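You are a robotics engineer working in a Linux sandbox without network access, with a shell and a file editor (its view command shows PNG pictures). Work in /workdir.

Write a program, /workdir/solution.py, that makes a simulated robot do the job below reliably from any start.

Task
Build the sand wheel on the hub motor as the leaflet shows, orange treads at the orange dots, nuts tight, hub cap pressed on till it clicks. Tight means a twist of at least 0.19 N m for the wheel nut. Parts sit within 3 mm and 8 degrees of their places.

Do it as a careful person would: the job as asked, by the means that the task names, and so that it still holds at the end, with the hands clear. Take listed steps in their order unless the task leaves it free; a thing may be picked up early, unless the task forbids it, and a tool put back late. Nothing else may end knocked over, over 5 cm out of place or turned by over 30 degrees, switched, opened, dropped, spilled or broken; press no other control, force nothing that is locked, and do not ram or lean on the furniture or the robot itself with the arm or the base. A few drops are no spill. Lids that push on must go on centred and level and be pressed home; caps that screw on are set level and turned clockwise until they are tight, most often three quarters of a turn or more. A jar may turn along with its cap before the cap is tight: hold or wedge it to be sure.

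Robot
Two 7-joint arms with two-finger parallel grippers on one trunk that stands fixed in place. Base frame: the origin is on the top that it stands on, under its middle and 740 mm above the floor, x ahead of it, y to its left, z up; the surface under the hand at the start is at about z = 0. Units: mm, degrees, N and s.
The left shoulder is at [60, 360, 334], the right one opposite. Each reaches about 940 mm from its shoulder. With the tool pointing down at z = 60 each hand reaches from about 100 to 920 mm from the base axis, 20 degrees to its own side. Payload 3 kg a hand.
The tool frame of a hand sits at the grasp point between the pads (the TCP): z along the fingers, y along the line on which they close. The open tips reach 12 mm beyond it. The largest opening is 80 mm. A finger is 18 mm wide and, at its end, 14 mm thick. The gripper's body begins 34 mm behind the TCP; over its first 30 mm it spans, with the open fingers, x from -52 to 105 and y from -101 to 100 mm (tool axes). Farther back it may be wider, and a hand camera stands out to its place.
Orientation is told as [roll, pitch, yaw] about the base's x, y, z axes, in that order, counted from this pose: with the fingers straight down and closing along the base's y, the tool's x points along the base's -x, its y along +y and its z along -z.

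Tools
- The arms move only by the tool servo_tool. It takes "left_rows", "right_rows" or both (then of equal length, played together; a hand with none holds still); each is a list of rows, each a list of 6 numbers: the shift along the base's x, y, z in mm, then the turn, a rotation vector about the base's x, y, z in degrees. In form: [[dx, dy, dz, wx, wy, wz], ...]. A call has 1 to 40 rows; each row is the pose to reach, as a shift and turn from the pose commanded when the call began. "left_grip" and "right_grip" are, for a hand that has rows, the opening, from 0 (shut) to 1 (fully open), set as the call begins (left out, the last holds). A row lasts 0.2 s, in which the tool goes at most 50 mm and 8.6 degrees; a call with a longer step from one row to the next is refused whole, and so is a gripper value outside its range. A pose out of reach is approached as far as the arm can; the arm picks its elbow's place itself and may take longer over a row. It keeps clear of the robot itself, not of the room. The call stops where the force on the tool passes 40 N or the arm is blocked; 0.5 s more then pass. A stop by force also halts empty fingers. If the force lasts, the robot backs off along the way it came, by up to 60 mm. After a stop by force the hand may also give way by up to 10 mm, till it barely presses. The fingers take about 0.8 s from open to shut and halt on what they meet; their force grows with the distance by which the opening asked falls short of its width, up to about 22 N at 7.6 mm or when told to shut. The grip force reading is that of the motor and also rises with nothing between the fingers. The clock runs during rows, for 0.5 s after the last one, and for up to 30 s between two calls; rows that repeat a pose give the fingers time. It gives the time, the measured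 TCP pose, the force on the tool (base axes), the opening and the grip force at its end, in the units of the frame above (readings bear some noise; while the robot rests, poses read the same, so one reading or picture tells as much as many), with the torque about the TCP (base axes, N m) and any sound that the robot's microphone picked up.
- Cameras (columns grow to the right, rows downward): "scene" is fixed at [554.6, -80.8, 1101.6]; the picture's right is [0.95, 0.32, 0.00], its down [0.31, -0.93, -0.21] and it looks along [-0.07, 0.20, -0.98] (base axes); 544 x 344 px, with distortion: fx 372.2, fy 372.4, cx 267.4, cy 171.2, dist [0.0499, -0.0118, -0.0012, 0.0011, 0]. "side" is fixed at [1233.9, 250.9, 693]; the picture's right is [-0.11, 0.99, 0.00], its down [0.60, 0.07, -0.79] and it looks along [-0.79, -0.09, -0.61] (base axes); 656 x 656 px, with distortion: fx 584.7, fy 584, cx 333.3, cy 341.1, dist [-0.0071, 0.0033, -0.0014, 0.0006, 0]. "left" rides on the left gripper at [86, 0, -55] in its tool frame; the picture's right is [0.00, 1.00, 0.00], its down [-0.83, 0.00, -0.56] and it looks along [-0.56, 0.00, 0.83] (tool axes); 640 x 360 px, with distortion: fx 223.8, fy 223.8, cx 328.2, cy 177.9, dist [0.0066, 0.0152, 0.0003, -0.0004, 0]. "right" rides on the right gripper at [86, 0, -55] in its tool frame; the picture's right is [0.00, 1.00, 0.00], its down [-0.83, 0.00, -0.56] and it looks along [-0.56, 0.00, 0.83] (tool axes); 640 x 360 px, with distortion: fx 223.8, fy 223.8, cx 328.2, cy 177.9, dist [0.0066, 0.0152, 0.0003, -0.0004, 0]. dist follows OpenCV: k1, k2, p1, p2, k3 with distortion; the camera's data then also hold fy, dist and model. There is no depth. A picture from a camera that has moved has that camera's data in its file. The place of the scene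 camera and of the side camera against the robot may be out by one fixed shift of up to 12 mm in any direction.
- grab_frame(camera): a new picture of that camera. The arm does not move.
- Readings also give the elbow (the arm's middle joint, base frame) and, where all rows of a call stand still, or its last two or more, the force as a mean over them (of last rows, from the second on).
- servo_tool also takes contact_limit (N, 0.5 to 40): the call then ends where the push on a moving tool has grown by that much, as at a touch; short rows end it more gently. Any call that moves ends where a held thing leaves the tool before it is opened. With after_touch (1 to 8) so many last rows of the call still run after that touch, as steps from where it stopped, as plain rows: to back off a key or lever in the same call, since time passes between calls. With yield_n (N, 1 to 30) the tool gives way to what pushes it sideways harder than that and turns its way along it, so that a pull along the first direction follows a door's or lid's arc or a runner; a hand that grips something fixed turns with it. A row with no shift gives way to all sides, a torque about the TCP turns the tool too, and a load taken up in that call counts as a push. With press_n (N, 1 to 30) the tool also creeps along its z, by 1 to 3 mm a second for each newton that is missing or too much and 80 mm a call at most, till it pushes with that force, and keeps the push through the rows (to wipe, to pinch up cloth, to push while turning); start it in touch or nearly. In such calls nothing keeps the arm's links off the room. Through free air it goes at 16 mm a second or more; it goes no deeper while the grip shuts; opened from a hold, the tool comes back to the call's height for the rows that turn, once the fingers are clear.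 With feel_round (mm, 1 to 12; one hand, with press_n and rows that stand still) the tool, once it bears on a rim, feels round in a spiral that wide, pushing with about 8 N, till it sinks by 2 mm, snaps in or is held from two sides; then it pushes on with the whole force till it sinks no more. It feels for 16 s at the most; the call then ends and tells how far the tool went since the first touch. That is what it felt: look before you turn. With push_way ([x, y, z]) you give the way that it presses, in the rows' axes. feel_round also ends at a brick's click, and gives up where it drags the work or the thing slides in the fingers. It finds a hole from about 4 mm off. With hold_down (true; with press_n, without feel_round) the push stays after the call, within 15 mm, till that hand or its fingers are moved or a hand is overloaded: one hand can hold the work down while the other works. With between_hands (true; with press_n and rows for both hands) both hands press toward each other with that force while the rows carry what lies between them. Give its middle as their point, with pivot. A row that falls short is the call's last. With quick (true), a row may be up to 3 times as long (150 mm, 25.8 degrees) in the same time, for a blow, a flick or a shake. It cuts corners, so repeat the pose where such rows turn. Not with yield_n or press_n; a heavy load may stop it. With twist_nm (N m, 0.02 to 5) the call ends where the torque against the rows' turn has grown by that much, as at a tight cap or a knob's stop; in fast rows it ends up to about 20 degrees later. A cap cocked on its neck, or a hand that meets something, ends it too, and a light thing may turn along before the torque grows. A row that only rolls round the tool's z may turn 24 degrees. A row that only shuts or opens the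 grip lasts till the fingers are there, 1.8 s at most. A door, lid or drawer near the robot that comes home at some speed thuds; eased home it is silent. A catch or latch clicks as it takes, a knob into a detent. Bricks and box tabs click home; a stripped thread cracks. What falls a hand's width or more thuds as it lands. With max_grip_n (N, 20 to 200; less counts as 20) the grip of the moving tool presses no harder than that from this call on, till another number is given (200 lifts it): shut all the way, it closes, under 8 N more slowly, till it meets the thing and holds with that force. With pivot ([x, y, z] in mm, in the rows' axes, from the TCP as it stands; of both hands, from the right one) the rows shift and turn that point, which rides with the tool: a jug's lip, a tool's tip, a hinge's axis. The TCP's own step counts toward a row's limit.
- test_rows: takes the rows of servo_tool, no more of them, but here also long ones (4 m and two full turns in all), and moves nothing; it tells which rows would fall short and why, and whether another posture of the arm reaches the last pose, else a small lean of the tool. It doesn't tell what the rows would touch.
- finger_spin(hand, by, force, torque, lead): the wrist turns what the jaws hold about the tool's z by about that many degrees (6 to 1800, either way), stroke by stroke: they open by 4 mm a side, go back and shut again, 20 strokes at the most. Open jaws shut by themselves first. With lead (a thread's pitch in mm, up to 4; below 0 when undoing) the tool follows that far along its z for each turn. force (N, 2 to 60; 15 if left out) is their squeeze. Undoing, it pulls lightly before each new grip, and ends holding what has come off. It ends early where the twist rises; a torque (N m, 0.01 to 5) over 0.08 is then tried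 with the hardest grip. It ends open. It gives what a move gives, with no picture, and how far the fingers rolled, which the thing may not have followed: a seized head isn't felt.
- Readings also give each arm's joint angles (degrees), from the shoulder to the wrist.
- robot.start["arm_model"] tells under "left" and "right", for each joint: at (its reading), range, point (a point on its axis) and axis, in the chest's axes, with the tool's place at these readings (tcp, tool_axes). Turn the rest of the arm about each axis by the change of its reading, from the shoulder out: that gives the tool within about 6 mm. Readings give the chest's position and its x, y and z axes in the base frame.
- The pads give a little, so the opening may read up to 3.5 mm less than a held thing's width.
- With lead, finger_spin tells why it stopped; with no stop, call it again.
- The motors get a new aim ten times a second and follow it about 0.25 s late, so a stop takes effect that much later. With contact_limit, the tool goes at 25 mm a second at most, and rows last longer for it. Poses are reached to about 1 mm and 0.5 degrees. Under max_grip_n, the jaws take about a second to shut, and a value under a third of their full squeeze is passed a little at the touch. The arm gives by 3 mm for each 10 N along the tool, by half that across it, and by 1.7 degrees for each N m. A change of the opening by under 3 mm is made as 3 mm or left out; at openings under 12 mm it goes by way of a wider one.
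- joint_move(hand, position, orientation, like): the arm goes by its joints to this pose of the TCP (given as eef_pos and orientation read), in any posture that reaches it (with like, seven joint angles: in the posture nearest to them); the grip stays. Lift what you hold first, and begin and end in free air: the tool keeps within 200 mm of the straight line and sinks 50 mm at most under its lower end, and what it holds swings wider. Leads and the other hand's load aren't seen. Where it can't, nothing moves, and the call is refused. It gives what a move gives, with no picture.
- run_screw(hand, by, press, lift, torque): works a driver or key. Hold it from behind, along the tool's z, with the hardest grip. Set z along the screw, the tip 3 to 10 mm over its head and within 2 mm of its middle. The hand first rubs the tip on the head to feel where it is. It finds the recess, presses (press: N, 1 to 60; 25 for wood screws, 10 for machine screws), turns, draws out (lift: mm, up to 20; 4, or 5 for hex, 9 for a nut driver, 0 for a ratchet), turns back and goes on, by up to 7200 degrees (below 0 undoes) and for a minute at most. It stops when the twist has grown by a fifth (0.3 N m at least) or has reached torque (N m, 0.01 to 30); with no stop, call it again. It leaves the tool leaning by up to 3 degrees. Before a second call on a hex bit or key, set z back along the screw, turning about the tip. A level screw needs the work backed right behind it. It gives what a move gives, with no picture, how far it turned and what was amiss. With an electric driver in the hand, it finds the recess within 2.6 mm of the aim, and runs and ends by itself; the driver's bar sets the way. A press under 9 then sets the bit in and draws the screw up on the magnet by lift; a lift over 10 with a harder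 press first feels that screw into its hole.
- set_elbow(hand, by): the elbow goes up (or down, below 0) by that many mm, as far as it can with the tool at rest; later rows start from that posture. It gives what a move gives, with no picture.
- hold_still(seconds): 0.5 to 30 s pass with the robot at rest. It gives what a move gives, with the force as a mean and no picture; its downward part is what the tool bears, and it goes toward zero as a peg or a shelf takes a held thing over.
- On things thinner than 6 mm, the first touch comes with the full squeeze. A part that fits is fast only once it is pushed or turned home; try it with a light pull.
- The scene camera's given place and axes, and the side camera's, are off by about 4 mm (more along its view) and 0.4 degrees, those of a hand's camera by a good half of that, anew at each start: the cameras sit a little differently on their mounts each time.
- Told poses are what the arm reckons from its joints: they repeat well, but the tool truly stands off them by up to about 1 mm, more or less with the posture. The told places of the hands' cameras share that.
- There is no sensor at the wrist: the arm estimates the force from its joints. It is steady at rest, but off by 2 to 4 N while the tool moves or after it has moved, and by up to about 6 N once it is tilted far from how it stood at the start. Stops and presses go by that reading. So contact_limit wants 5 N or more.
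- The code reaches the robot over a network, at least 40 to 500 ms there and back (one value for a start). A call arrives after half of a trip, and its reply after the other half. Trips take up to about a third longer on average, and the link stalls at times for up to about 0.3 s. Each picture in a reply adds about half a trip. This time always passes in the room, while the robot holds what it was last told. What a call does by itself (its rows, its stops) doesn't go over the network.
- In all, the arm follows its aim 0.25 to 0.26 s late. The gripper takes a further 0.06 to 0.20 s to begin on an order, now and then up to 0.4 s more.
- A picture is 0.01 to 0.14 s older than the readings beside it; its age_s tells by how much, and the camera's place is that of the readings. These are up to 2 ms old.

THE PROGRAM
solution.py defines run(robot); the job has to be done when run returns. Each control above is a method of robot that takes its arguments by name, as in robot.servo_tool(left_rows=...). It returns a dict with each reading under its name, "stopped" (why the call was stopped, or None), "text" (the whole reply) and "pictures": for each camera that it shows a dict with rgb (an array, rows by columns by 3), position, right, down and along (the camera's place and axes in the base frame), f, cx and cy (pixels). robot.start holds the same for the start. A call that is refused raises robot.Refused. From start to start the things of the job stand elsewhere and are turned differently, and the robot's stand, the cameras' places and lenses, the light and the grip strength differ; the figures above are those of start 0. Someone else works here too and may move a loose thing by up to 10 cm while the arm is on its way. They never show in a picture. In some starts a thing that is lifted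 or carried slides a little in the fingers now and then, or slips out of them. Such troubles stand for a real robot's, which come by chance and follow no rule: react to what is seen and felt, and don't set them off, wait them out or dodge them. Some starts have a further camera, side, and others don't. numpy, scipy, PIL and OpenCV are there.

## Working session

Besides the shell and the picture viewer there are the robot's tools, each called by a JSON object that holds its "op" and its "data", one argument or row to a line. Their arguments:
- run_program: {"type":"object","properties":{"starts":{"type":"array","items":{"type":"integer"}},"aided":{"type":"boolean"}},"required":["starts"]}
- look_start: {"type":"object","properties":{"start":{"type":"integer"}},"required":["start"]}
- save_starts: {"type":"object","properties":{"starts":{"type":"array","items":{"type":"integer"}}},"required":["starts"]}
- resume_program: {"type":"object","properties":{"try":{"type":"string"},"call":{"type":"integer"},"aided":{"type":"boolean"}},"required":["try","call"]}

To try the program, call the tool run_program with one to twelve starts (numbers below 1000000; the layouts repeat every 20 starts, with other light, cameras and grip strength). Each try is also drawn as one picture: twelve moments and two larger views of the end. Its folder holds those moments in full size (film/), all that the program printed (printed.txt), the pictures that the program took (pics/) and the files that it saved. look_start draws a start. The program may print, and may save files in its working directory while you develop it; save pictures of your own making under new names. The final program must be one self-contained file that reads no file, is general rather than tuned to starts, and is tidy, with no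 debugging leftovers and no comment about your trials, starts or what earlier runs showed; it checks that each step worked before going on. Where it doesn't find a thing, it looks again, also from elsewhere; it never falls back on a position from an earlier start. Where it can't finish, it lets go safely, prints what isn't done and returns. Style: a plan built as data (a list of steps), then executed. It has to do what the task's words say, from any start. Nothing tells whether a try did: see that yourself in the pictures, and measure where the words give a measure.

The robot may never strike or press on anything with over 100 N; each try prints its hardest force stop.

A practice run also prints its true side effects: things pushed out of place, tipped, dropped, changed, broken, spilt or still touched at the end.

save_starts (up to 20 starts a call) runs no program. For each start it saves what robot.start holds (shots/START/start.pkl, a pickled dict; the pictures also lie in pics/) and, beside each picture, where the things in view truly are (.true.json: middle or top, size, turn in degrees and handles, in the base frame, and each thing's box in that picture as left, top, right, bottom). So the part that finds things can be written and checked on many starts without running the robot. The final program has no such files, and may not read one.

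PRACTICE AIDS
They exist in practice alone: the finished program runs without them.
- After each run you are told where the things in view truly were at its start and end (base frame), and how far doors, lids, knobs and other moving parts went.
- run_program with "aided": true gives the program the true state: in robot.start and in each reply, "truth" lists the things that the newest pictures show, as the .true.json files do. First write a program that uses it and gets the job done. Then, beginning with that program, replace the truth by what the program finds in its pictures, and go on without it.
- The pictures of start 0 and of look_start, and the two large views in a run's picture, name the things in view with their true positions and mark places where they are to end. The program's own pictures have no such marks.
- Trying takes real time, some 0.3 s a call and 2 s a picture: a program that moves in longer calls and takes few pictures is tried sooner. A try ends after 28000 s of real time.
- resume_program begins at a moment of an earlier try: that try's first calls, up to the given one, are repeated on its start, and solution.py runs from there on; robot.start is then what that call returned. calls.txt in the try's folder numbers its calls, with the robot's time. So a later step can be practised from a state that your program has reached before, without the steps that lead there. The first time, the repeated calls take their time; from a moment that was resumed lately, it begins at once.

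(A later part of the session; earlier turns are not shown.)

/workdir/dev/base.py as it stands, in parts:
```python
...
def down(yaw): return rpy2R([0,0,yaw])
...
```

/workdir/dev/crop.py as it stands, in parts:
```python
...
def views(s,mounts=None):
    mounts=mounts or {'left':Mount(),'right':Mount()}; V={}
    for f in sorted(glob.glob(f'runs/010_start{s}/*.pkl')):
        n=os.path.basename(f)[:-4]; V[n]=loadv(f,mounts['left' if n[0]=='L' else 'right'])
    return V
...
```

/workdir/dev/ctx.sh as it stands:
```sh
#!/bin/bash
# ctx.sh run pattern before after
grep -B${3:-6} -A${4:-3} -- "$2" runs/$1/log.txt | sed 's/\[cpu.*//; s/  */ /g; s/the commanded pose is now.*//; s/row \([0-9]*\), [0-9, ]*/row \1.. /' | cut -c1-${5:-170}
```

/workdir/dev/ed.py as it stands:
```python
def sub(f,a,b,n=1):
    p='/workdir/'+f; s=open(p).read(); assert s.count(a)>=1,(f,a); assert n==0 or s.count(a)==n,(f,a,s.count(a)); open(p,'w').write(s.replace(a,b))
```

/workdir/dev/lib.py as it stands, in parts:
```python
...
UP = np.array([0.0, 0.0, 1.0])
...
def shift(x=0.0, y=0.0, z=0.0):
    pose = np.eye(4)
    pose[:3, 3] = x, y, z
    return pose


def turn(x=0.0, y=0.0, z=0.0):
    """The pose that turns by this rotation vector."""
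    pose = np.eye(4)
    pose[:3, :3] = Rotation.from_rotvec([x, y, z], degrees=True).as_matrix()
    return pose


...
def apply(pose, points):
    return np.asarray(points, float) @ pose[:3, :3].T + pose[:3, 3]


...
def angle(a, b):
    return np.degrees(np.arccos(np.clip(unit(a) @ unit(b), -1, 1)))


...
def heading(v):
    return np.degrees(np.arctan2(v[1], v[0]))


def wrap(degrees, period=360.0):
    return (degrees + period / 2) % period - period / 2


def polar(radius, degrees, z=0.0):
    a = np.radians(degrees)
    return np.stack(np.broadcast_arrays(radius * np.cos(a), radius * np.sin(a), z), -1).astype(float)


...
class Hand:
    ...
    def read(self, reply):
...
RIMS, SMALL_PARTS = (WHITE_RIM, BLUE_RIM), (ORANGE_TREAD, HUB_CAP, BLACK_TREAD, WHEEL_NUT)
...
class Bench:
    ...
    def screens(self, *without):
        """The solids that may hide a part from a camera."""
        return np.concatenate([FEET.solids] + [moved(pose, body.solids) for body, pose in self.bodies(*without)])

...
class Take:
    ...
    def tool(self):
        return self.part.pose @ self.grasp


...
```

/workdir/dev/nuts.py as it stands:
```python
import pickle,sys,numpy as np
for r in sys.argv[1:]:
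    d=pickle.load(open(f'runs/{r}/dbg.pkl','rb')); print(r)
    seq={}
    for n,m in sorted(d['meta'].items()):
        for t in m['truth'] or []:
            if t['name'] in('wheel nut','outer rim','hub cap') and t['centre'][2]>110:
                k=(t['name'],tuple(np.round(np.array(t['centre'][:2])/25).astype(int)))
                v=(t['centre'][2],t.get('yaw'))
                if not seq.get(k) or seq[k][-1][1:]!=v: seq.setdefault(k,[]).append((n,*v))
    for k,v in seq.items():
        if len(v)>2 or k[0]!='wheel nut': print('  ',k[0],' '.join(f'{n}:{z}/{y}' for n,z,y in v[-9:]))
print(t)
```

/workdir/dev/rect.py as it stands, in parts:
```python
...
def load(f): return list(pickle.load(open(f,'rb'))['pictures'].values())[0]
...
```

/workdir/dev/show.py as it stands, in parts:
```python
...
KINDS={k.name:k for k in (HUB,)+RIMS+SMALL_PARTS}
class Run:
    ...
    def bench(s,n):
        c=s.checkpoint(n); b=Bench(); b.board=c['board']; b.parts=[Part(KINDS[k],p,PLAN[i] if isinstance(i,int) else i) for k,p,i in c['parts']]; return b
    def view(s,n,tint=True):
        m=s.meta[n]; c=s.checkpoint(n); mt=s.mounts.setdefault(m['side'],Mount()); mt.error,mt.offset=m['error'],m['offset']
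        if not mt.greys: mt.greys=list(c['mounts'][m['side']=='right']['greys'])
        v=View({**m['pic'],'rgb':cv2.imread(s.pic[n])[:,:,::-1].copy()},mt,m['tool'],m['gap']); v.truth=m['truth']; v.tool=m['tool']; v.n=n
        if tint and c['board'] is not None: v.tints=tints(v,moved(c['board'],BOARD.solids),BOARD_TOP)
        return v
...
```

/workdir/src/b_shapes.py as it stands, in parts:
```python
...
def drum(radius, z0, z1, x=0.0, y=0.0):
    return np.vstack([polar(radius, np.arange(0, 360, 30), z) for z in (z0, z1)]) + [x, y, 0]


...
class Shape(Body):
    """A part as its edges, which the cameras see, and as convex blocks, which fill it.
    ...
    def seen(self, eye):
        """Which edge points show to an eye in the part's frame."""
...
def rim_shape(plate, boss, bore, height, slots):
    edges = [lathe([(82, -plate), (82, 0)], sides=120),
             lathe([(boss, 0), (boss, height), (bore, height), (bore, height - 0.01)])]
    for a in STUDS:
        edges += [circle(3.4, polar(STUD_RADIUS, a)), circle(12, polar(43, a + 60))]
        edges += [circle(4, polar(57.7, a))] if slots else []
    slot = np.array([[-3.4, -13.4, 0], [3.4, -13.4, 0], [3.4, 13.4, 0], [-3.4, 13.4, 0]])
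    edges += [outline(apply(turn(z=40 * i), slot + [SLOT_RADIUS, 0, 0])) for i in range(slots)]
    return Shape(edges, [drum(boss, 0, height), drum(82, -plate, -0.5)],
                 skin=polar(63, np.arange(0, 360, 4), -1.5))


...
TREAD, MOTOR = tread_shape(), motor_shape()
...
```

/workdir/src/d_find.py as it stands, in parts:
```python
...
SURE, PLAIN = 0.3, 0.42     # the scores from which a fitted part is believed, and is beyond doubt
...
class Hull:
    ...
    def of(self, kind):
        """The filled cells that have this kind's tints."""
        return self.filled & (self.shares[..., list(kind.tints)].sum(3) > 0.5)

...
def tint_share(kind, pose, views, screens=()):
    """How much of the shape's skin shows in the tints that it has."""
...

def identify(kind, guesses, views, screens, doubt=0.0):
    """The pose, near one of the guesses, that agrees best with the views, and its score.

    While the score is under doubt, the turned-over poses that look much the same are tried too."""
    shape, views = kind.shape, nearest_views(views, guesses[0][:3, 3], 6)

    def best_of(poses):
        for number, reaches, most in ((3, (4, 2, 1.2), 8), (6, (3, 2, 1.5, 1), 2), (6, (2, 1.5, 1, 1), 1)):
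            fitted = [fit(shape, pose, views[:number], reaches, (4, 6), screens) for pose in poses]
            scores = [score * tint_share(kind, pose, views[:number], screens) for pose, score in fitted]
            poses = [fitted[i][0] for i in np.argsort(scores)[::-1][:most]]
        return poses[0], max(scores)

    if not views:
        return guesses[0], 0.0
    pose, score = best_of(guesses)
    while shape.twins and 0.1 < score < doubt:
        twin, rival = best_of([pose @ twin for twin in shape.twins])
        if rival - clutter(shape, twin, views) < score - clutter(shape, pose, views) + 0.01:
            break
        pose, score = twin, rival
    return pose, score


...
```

{"op": "resume_program", "data": {
  "try": "023_start56",
  "call": 222,
  "aided": true
}}

```text
start 56: the program ran to its end; ended at 433 s after 3 calls; force stops 0; side effects: wheel tread4 is still touched; picture: runs/027_start56/film.png
truly, at the start (base frame, mm): slotted rim middle [762.0, -38.0, 25.0], turned -160.0 degrees; orange tread middle [740.0, 131.0, 34.0], turned -92.0 degrees; black tread middle [820.0, 89.0, 41.0], turned 90.0 degrees; black tread middle [654.0, 89.0, 41.0], turned 90.0 degrees; orange tread middle [680.0, 254.0, 14.0], turned -150.0 degrees; black tread middle [800.0, 248.0, 14.0], turned -100.0 degrees; black tread middle [738.0, 189.0, 23.0], turned -133.0 degrees; orange tread middle [263.0, 89.0, 41.0], turned 90.0 degrees; black tread middle [346.0, 89.0, 41.0], turned 90.0 degrees; black tread middle [180.0, 89.0, 41.0], turned 90.0 degrees; outer rim middle [238.0, -38.0, 23.0], turned 165.0 degrees; wheel nut middle [349.0, 163.0, 23.0], turned 172.0 degrees; wheel nut middle [318.0, 238.0, 12.0], turned 11.0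 degrees; wheel nut middle [270.0, 223.0, 12.0], turned -65.0 degrees; hub cap middle [169.0, 212.0, 12.0], turned -172.0 degrees; wheel leaflet middle [501.0, -264.0, 133.0], turned 177.0 degrees
truly, at the end (base frame, mm): slotted rim middle [500.0, 10.0, 71.0], turned 59.0 degrees; orange tread middle [501.0, 84.0, 86.0], turned 90.0 degrees; black tread middle [820.0, 89.0, 41.0], turned 90.0 degrees; black tread middle [654.0, 89.0, 41.0], turned 90.0 degrees; orange tread middle [688.0, 120.0, 209.0], turned -89.0 degrees; black tread middle [800.0, 248.0, 14.0], turned -100.0 degrees; black tread middle [738.0, 190.0, 23.0], turned -133.0 degrees; orange tread middle [564.0, -27.0, 86.0], turned -30.0 degrees; black tread middle [346.0, 89.0, 41.0], turned 90.0 degrees; black tread middle [180.0, 89.0, 41.0], turned 90.0 degrees; outer rim middle [238.0, -38.0, 23.0], turned 165.0 degrees; wheel nut middle [349.0, 163.0, 23.0], turned 172.0 degrees; wheel nut middle [318.0, 238.0, 12.0], turned 11.0 degrees; wheel nut middle [270.0, 223.0, 12.0], turned -65.0 degrees; hub cap middle [169.0, 212.0, 12.0], turned -172.0 degrees; hub motor middle [500.0, 10.0, 71.0], turned 180.0 degrees
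stopped stopped in row 10 (right hand): the arm was blocked (forearm on something outside); the commanded pose is now the measured one
left_eef_pos [688.2, 130.9, 206.1]
left_ft_force [0.8, -0.3, 0.3]
left_finger_force 23.0
left_joint angles [-33.9, 40.4, 52.7, 107.5, 21.5, 39.2, -97.6]
left_elbow [298.1, 441.0, 542.1]
right_eef_pos [690.8, 71.9, 209.6]
right_ft_force [-4.1, 1.2, -2.1]
right_finger_force 0.1
right_joint angles [150.8, -89.5, -100.5, 95.3, -5.9, 23.7, -89.5]
right_elbow [376.0, -443.0, 322.0]
right joints allow a turn about the tool's z of [240.0, -130.0]
```

```bash
cd /workdir && dev/ctx.sh 023_start59 "put the outer rim on" 0 14; grep -h "outer rim \[" runs/023_start59/log.txt | cut -c1-120; python3 dev/show.py 023_start59 4 1.6 486 492 495 501; for s in 40 43; do dev/ctx.sh 023_start$s "not as it was" 2 7; done
```

```text
 478 870 put the outer rim on 
 483 884 see l outer rim 0.40 n1 d[-0.1 0.6 -0.6 0.1 0.4 -0.1] terr [-0.1 0.8 -1.2] tilt 0/0
 483 884 grip l outer rim at [188. -37. 20.] w32 lean 0 gap+14 cost 2.7 spot [ 0. 0. 14.] along [ 0. 0. -1.]
 486 891 got 32.5 off [-0.3 -0.2 0.4] F[-1.6, 1.5, 5.5] j[ 19 29 42 146 -59 22 -114]
 489 894 see lH outer rim 0.44 n1 d[ 0.3 -0.3 0.9 0.1 0.1 -0.1] terr [ 0.3 0.3 -0.1] tilt 0/0
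 492 902 see lH outer rim 0.45 n1 d[ 1.2 -0.5 -0. 0.1 -0.2 -0.3] terr [ 0.3 0.5 -1. ] tilt 0/0
 492 902 anchor [0. 0. 0. 0. 0. 0.]
 495 905 see lH outer rim 0.45 n1 d[ 0. 0.2 0.1 -0. 0. 0.4] terr [ 0.2 0.5 -0. ] tilt 0/0
 495 905 anchor [0. 0. 0. 0. 0. 0.]
 498 912 let go at [-0.1 -0. -0.7 0.2 -0.3 -0. ] F [-1.8, 1.3, -1.7]
 501 916 see l outer rim 0.48 n1 d[ 0.1 0. -1.6 -0.4 -0. -0.9] terr [ 0. 0.3 -1.3] tilt 0/0
 501 916 set nut 1 on its stud 
 506 929 see r wheel nut 0.45 n1 d[-0.7 -1.2 1.9 1.2 0.6 -0.1] terr [-0.3 -1. 2. ] tilt 1/0
 506 929 grip r wheel nut at [275. 223. 14.] w25 lean 0 gap+14 cost 1.7 spot [ 0. 0. 14.] along [ 0. 0. -1.]
 509 936 got 24.6 off [-0.8 0.1 -0.1] F[-0.7, -1.6, 2.0] j[ 83 41 -13 109 17 31 -25]
  74   108       outer rim [188. -38.  21.] terr [ 0.   0.3 -0.6] tilt 0/0
 487 1216 set nut 3 on its stud 
 490 1220 see r wheel nut 0.19 n1 d[-1.4 -1.5 3.9 -1.1 1.6 -0.1] terr [-1. -0.9 3.9] tilt 2/0
 490 1220 trouble: the wheel nut at [164. 155. 23.] is not as it was seen before 
 490 1220 set nut 3 on its stud 
 490 1220 SEARCH
 506 1249 stock 5 views [493, 496, 500, 503, 506] 7s missing {}
 506 1249 hub cap [ 81. 209. 13.] terr [0.7 0.4 0.5] tilt 0/0
 506 1249 wheel nut [164. 155. 24.] terr [0.2 0.5 0.8] tilt 4/0
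 509 1263 see r wheel nut 0.48 n1 d[-1. 0. 0.7 1.1 -5.7 -0.2] terr [-0.8 0.5 1.6] tilt 2/0
 509 1263 grip r wheel nut at [163. 155. 25.] w25 lean 0 gap+14 cost 1.5 spot [ 0. 0. 14.] along [ 0. 0. -1.]
 533 1062 set nut 2 on its stud 
 536 1067 see r wheel nut 0.27 n1 d[ 0.3 -1.3 1.5 1.1 0.1 -0.1] terr [-0. -1.4 1.7] tilt 1/0
 536 1067 trouble: the wheel nut at [277. 128. 23.] is not as it was seen before 
 536 1067 set nut 2 on its stud 
 536 1067 SEARCH
 551 1088 stock 5 views [539, 542, 545, 548, 551] 29s missing {'wheel nut': 1}
 551 1088 hub cap [138. 246. 12.] terr [ 0.3 -0.7 0.1] tilt 178/180
 551 1088 wheel nut [218. 251. 12.] terr [-0.2 -0.6 -0.1] tilt 1/0
 554 1120 see r wheel nut 0.46 n1 d[ 0.2 -0.1 1.1 1.8 0.4 -0.1] terr [ 0. -0.7 1. ] tilt 2/0
 554 1120 grip r wheel nut at [218. 251. 13.] w25 lean 0 gap+14 cost 0.8 spot [ 0. 0. 14.] along [ 0. 0. -1.]Traceback (most recent call last):
  File "/workdir/dev/show.py", line 22, in <module>
    n,_,mode=a.partition(':'); n=int(n); v=R.view(n,False)
                                           ~~~~~~^^^^^^^^^
  File "/workdir/dev/show.py", line 14, in view
    m=s.meta[n]; c=s.checkpoint(n); mt=s.mounts.setdefault(m['side'],Mount()); mt.error,mt.offset=m['error'],m['offset']
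      ~~~~~~^^^
KeyError: 486
```

View /workdir/view/a.png

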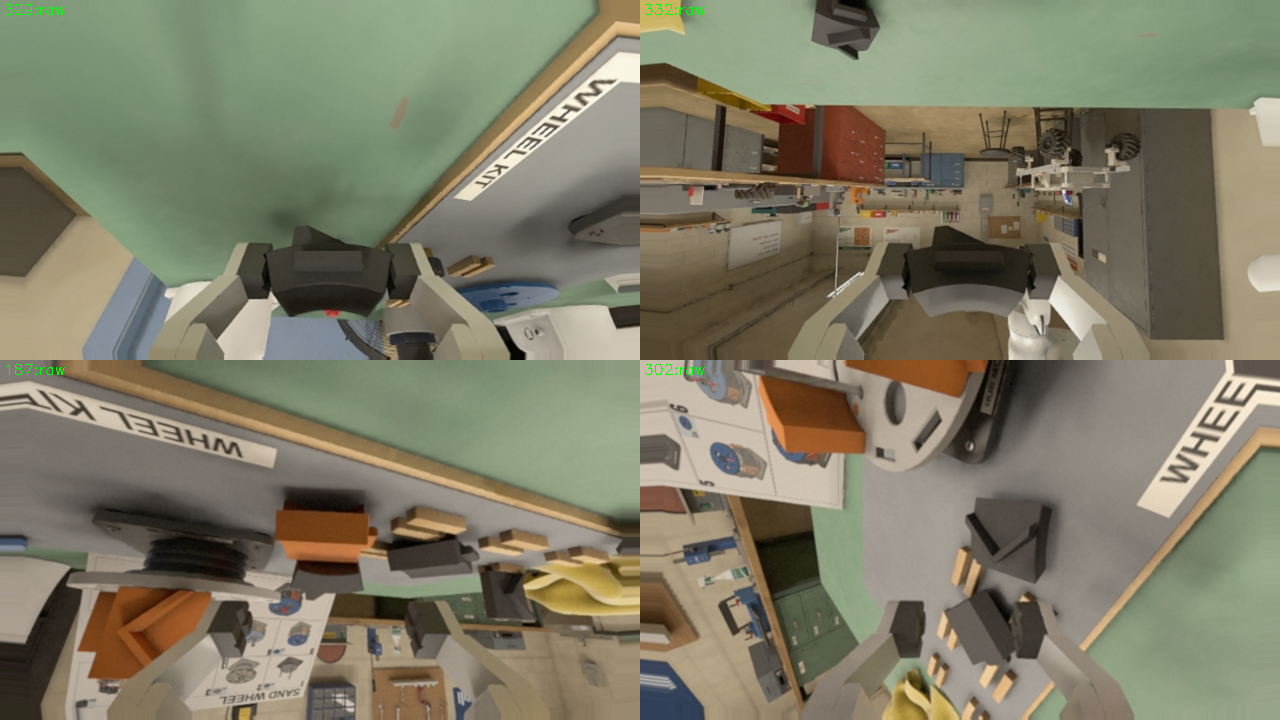

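```bash
cd /workdir && python3 dev/show.py 023_start59 2 1.0 483:full 501:full && cp view/a.png view/b.png && python3 dev/show.py 023_start40 1 4 490 && cp view/a.png view/c.png && python3 dev/show.py 023_start43 1 4 536 && python3 -c "
import cv2,numpy as np
a,b,c=[cv2.imread(f'view/{x}.png') for x in 'abc']; r=np.hstack([c,a]); r=cv2.resize(r,(b.shape[1],int(r.shape[0]*b.shape[1]/r.shape[1]))); cv2.imwrite('view/a.png',np.vstack([b,r]))"; grep -h "see . *outer rim\|see . *slotted rim" runs/023_*/log.txt | awk '{print $4,$5,$7}' | sort | uniq -c | awk '{printf "%s %s %s; ",$2,$3,$4}'
```

```text
l outer 0.40; l outer 0.48; l outer 0.49; l outer 0.51; l outer 0.52; l outer 0.53; l outer 0.55; l outer 0.56; l slotted 0.60; l slotted 0.61; l slotted 0.64; l slotted 0.65; l slotted 0.66; l slotted 0.67; l slotted 0.70; l slotted 0.71; l slotted 0.73; l slotted 0.75; r slotted 0.61; r slotted 0.64; r slotted 0.68; r slotted 0.69; r slotted 0.70; r slotted 0.75; 
```

View /workdir/view/a.png

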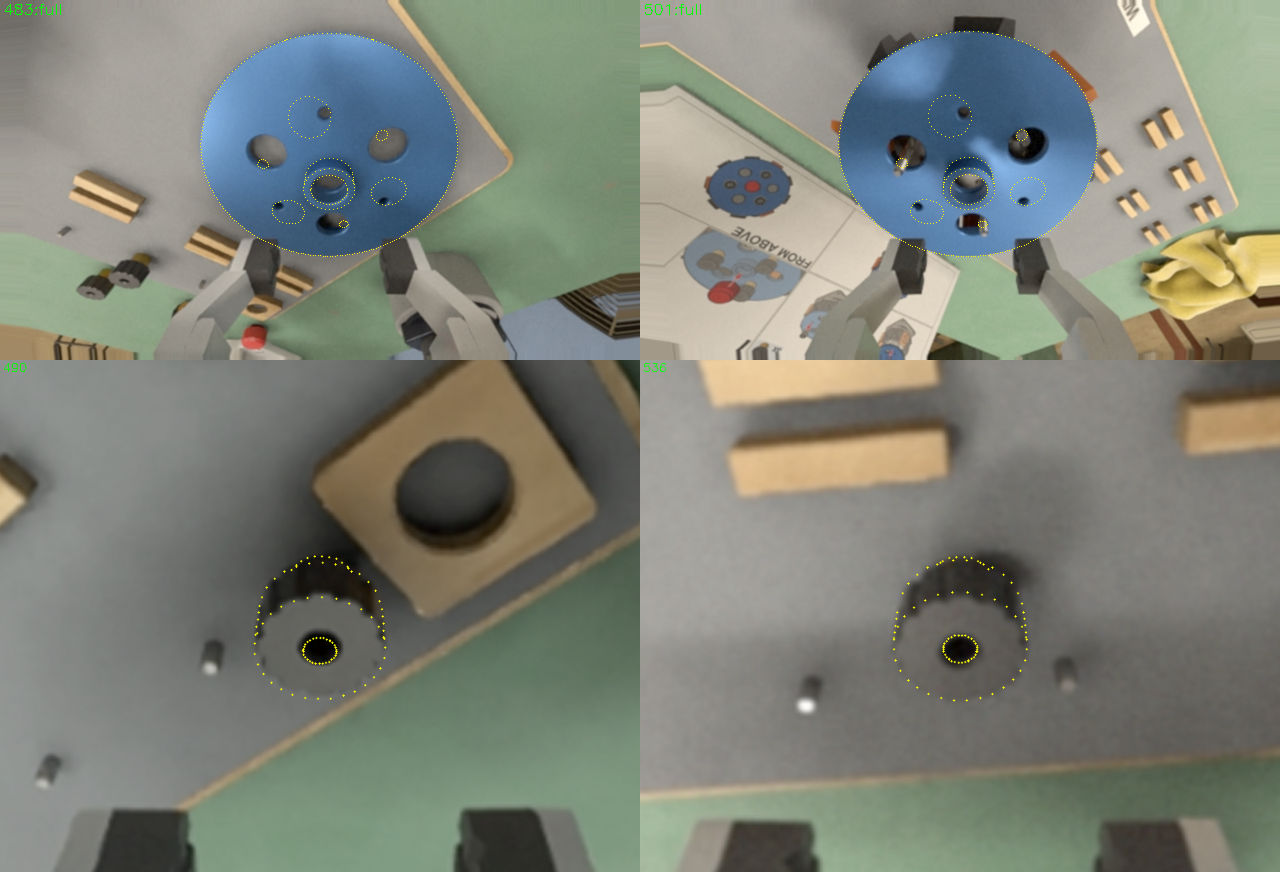

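```bash
cd /workdir
python3 - <<'E'
exec(open('/workdir/dev/ed.py').read())
sub('src/d_find.py','''def identify(kind, guesses, views, screens, doubt=0.0):
    """The pose, near one of the guesses, that agrees best with the views, and its score.

    While the score is under doubt, the turned-over poses that look much the same are tried too."""''','''def identify(kind, guesses, views, screens, doubt=0.0, colour=1.0):
    """The pose, near one of the guesses, that agrees best with the views, and its score.

    While the score is under doubt, the turned poses that look much the same are tried too.
    colour is how much the tints count beside the edges; glare spoils them in a near view."""''')
sub('src/d_find.py','''            scores = [score * tint_share(kind, pose, views[:number], screens) for pose, score in fitted]''','''            scores = [score * (1 - colour + colour * tint_share(kind, pose, views[:number], screens))
                      for pose, score in fitted]''')
sub('src/b_shapes.py','''    return Shape(edges, [drum(boss, 0, height), drum(82, -plate, -0.5)],
                 skin=''','''    return Shape(edges, [drum(boss, 0, height), drum(82, -plate, -0.5)], twins=[turn(z=a) for a in range(8, 120, 8)],
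                 skin=''')
E
bash dev/build.sh; cat > dev/ev2.py <<'E'
# ev2.py RUN... : re-score logged sightings with several colour weights
import sys; args=sys.argv[1:]; sys.argv=['x']
exec(open('/workdir/dev/show.py').read())
np.set_printoptions(precision=2,suppress=True,linewidth=200)
def err(kind,pose,truth):
    c=apply(pose,[3.6,0,-3.85] if kind.shape is TREAD else [0,0,{'slotted rim':6,'outer rim':1.5}.get(kind.name,0)])
    T=[t for t in truth or [] if t['name']==kind.name]
    if not T: return 99,99
    t=min(T,key=lambda t:np.linalg.norm(c-t['centre'])); d=np.linalg.norm(c-t['centre']); a=abs(angle(pose[:3,2],UP)-t['tilt'])
    if kind in RIMS: a=max(a,abs(wrap(heading(pose[:3,0])-t['yaw']-30,120)))
    return d,a
out=[]; rng=np.random.default_rng(0)
for name in args:
    R=Run(name); seen=set()
    for n,k,prior,pose,score in R.fits:
        if n<0 or n in seen or n not in R.meta: continue
        seen.add(n); kind=KINDS[k]; v=R.view(n); b=R.bench(n)
        held=R.meta[n]['gap']<58 and np.linalg.norm(prior[:3,3]-v.tool[:3,3])<35
        if held and rng.random()<0.5 and score>0.45: continue
        me=sorted(b.of(kind),key=lambda p:np.linalg.norm(p.place-prior[:3,3]))
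        ck=[f for f in R.fits if 0<f[0]<=n and f[0]>=max(c for c in R.ck if c<=n) and f[1]==k][0]
        me=sorted(b.of(kind),key=lambda p:np.linalg.norm(p.place-ck[2][:3,3]))[:1]
        sc=b.screens(*me); doubt=1.0 if kind.shape is not TREAD else PLAIN
        r=dict(run=name,n=n,k=k,held=held,prior=err(kind,prior,v.truth),res={},neg={})
        away=shift(*polar(rng.uniform(45,70),rng.uniform(0,360)))@prior
        for col in((0,0.45) if held else (0,0.45,1)):
            p,s=identify(kind,[prior],[v],sc,doubt,col); r['res'][col]=(s,*err(kind,p,v.truth))
            if not held and col<1: p,s=identify(kind,[away],[v],sc,doubt,col); r['neg'][col]=(s,*err(kind,p,v.truth))
        out.append(r)
pickle.dump(out,open(f'/tmp/ev2_{args[0]}.pkl','wb'))
E
(python3 dev/ev2.py 023_start40 023_start43 023_start45 023_start54 & python3 dev/ev2.py 023_start48 023_start49 023_start56 023_start59; wait); cat > dev/ev2r.py <<'E'
import pickle,glob,numpy as np
np.set_printoptions(precision=2,suppress=True,linewidth=200)
O=[r for f in glob.glob('/tmp/ev2_*.pkl') for r in pickle.load(open(f,'rb'))]
for held in(True,False):
    for k in sorted({r['k'] for r in O}):
        S=[r for r in O if r['held']==held and r['k']==k and r['prior'][0]<5 and r['prior'][1]<8]
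        for col in S[0]['res'] if S else []:
            a=np.array([r['res'][col] for r in S]); bad=(a[:,1]>6)|(a[:,2]>12)
            neg=[r['neg'][col][0] for r in S if col in r['neg'] and r['neg'][col][1]>8]
            print('H' if held else ' ',k,col,len(S),'score',np.percentile(a[:,0],[0,5,50]),'bad',[(r['run'][-2:],r['n']) for r,b in zip(S,bad) if b][:5],'neg',np.sort(neg)[-3:] if neg else '')
print([(r['run'][-2:],r['n'],r['k'][:6],np.round(r['prior']).tolist(),np.round(r['res'][0 if r['held'] else .45],2).tolist()) for r in O if 'rim' in r['k'] and r['prior'][1]>8][:8])
E
python3 dev/ev2r.py
```

```text
H black tread 0 116 score [0.35 0.39 0.48] bad [] neg 
H black tread 0.45 116 score [0.27 0.37 0.47] bad [('54', 332), ('48', 399)] neg 
H hub cap 0 10 score [0.39 0.42 0.52] bad [] neg 
H hub cap 0.45 10 score [0.38 0.41 0.48] bad [] neg 
H orange tread 0 55 score [0.3  0.47 0.54] bad [] neg 
H orange tread 0.45 55 score [0.19 0.35 0.53] bad [] neg 
H outer rim 0 8 score [0.44 0.45 0.49] bad [] neg 
H outer rim 0.45 8 score [0.43 0.44 0.47] bad [] neg 
H slotted rim 0 16 score [0.32 0.42 0.51] bad [] neg 
H slotted rim 0.45 16 score [0.32 0.42 0.51] bad [] neg 
H wheel nut 0 51 score [0.45 0.48 0.55] bad [('59', 666)] neg 
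H wheel nut 0.45 51 score [0.4  0.4  0.49] bad [] neg 
  black tread 0 108 score [0.37 0.46 0.54] bad [] neg [0.35 0.35 0.35]
  black tread 0.45 108 score [0.31 0.37 0.5 ] bad [('49', 372)] neg [0.21 0.21 0.24]
  black tread 1 108 score [0.   0.25 0.47] bad [('43', 355), ('48', 372)] neg 
  hub cap 0 14 score [0.41 0.44 0.57] bad [] neg [0.24 0.28 0.28]
  hub cap 0.45 14 score [0.4  0.43 0.56] bad [] neg [0.12 0.13 0.16]
  hub cap 1 14 score [0.39 0.42 0.53] bad [] neg 
  orange tread 0 57 score [0.45 0.51 0.6 ] bad [] neg [0.33 0.33 0.42]
  orange tread 0.45 57 score [0.29 0.37 0.55] bad [('40', 117), ('40', 140), ('43', 137), ('45', 119), ('54', 164)] neg [0.24 0.24 0.32]
  orange tread 1 57 score [0.   0.   0.54] bad [] neg 
  outer rim 0 10 score [0.51 0.52 0.55] bad [] neg [0.16 0.17 0.19]
  outer rim 0.45 10 score [0.5  0.51 0.54] bad [] neg [0.12 0.13 0.15]
  outer rim 1 10 score [0.49 0.5  0.52] bad [] neg 
  slotted rim 0 17 score [0.6  0.61 0.68] bad [] neg [0.18 0.19 0.19]
  slotted rim 0.45 17 score [0.6  0.61 0.68] bad [] neg [0.18 0.19 0.19]
  slotted rim 1 17 score [0.6  0.61 0.68] bad [] neg 
  wheel nut 0 118 score [0.38 0.45 0.53] bad [] neg [0.36 0.38 0.48]
  wheel nut 0.45 118 score [0.29 0.33 0.42] bad [] neg [0.22 0.23 0.32]
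  wheel nut 1 118 score [0.13 0.16 0.28] bad [] neg 
[('59', 483, 'outer ', [1.0, 48.0], [0.52, 1.42, 0.7]), ('59', 489, 'outer ', [1.0, 48.0], [0.51, 0.44, 0.33]), ('59', 492, 'outer ', [2.0, 48.0], [0.54, 1.2, 0.33]), ('59', 501, 'outer ', [0.0, 48.0], [0.58, 1.3, 0.34])]
```

```bash
cd /workdir && python3 - <<'E'
exec(open('/workdir/dev/ed.py').read())
sub('dev/ev2.py',"if 0<f[0]<=n and f[0]>=max(c for c in R.ck if c<=n) and f[1]==k][0]","if 0<f[0]<=n and (f[0]==n or f[0]>max(c for c in R.ck if c<=n)) and f[1]==k][0]")
sub('dev/ev2.py',"if held and rng.random()<0.5 and score>0.45: continue","if held: continue")
sub('dev/ev2.py',"else (0,0.45,1))","else (0.3,0.5))")
sub('dev/ev2r.py',"else .45]","else .5]")
E
(python3 dev/ev2.py 023_start40 023_start43 023_start45 023_start54 & python3 dev/ev2.py 023_start48 023_start49 023_start56 023_start59; wait); python3 dev/ev2r.py
```

```text
  black tread 0.3 108 score [0.36 0.44 0.53] bad [] neg [0.31 0.33 0.34]
  black tread 0.5 108 score [0.3  0.41 0.52] bad [] neg [0.28 0.28 0.32]
  hub cap 0.3 14 score [0.4  0.43 0.57] bad [] neg [0.14 0.15 0.15]
  hub cap 0.5 14 score [0.4  0.43 0.56] bad [] neg [0.08 0.08 0.1 ]
  orange tread 0.3 57 score [0.44 0.51 0.58] bad [] neg [0.26 0.27 0.3 ]
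  orange tread 0.5 57 score [0.44 0.5  0.58] bad [] neg [0.19 0.23 0.25]
  outer rim 0.3 10 score [0.5  0.52 0.54] bad [] neg [0.14 0.14 0.15]
  outer rim 0.5 10 score [0.5  0.51 0.53] bad [] neg [0.13 0.13 0.14]
  slotted rim 0.3 17 score [0.6  0.61 0.68] bad [] neg [0.18 0.2  0.22]
  slotted rim 0.5 17 score [0.6  0.61 0.68] bad [] neg [0.18 0.2  0.22]
  wheel nut 0.3 118 score [0.32 0.37 0.46] bad [] neg [0.28 0.33 0.34]
  wheel nut 0.5 118 score [0.28 0.31 0.41] bad [] neg [0.19 0.19 0.22]
[('59', 483, 'outer ', [1.0, 48.0], [0.52, 1.42, 0.7]), ('59', 501, 'outer ', [0.0, 48.0], [0.58, 1.3, 0.34])]
```

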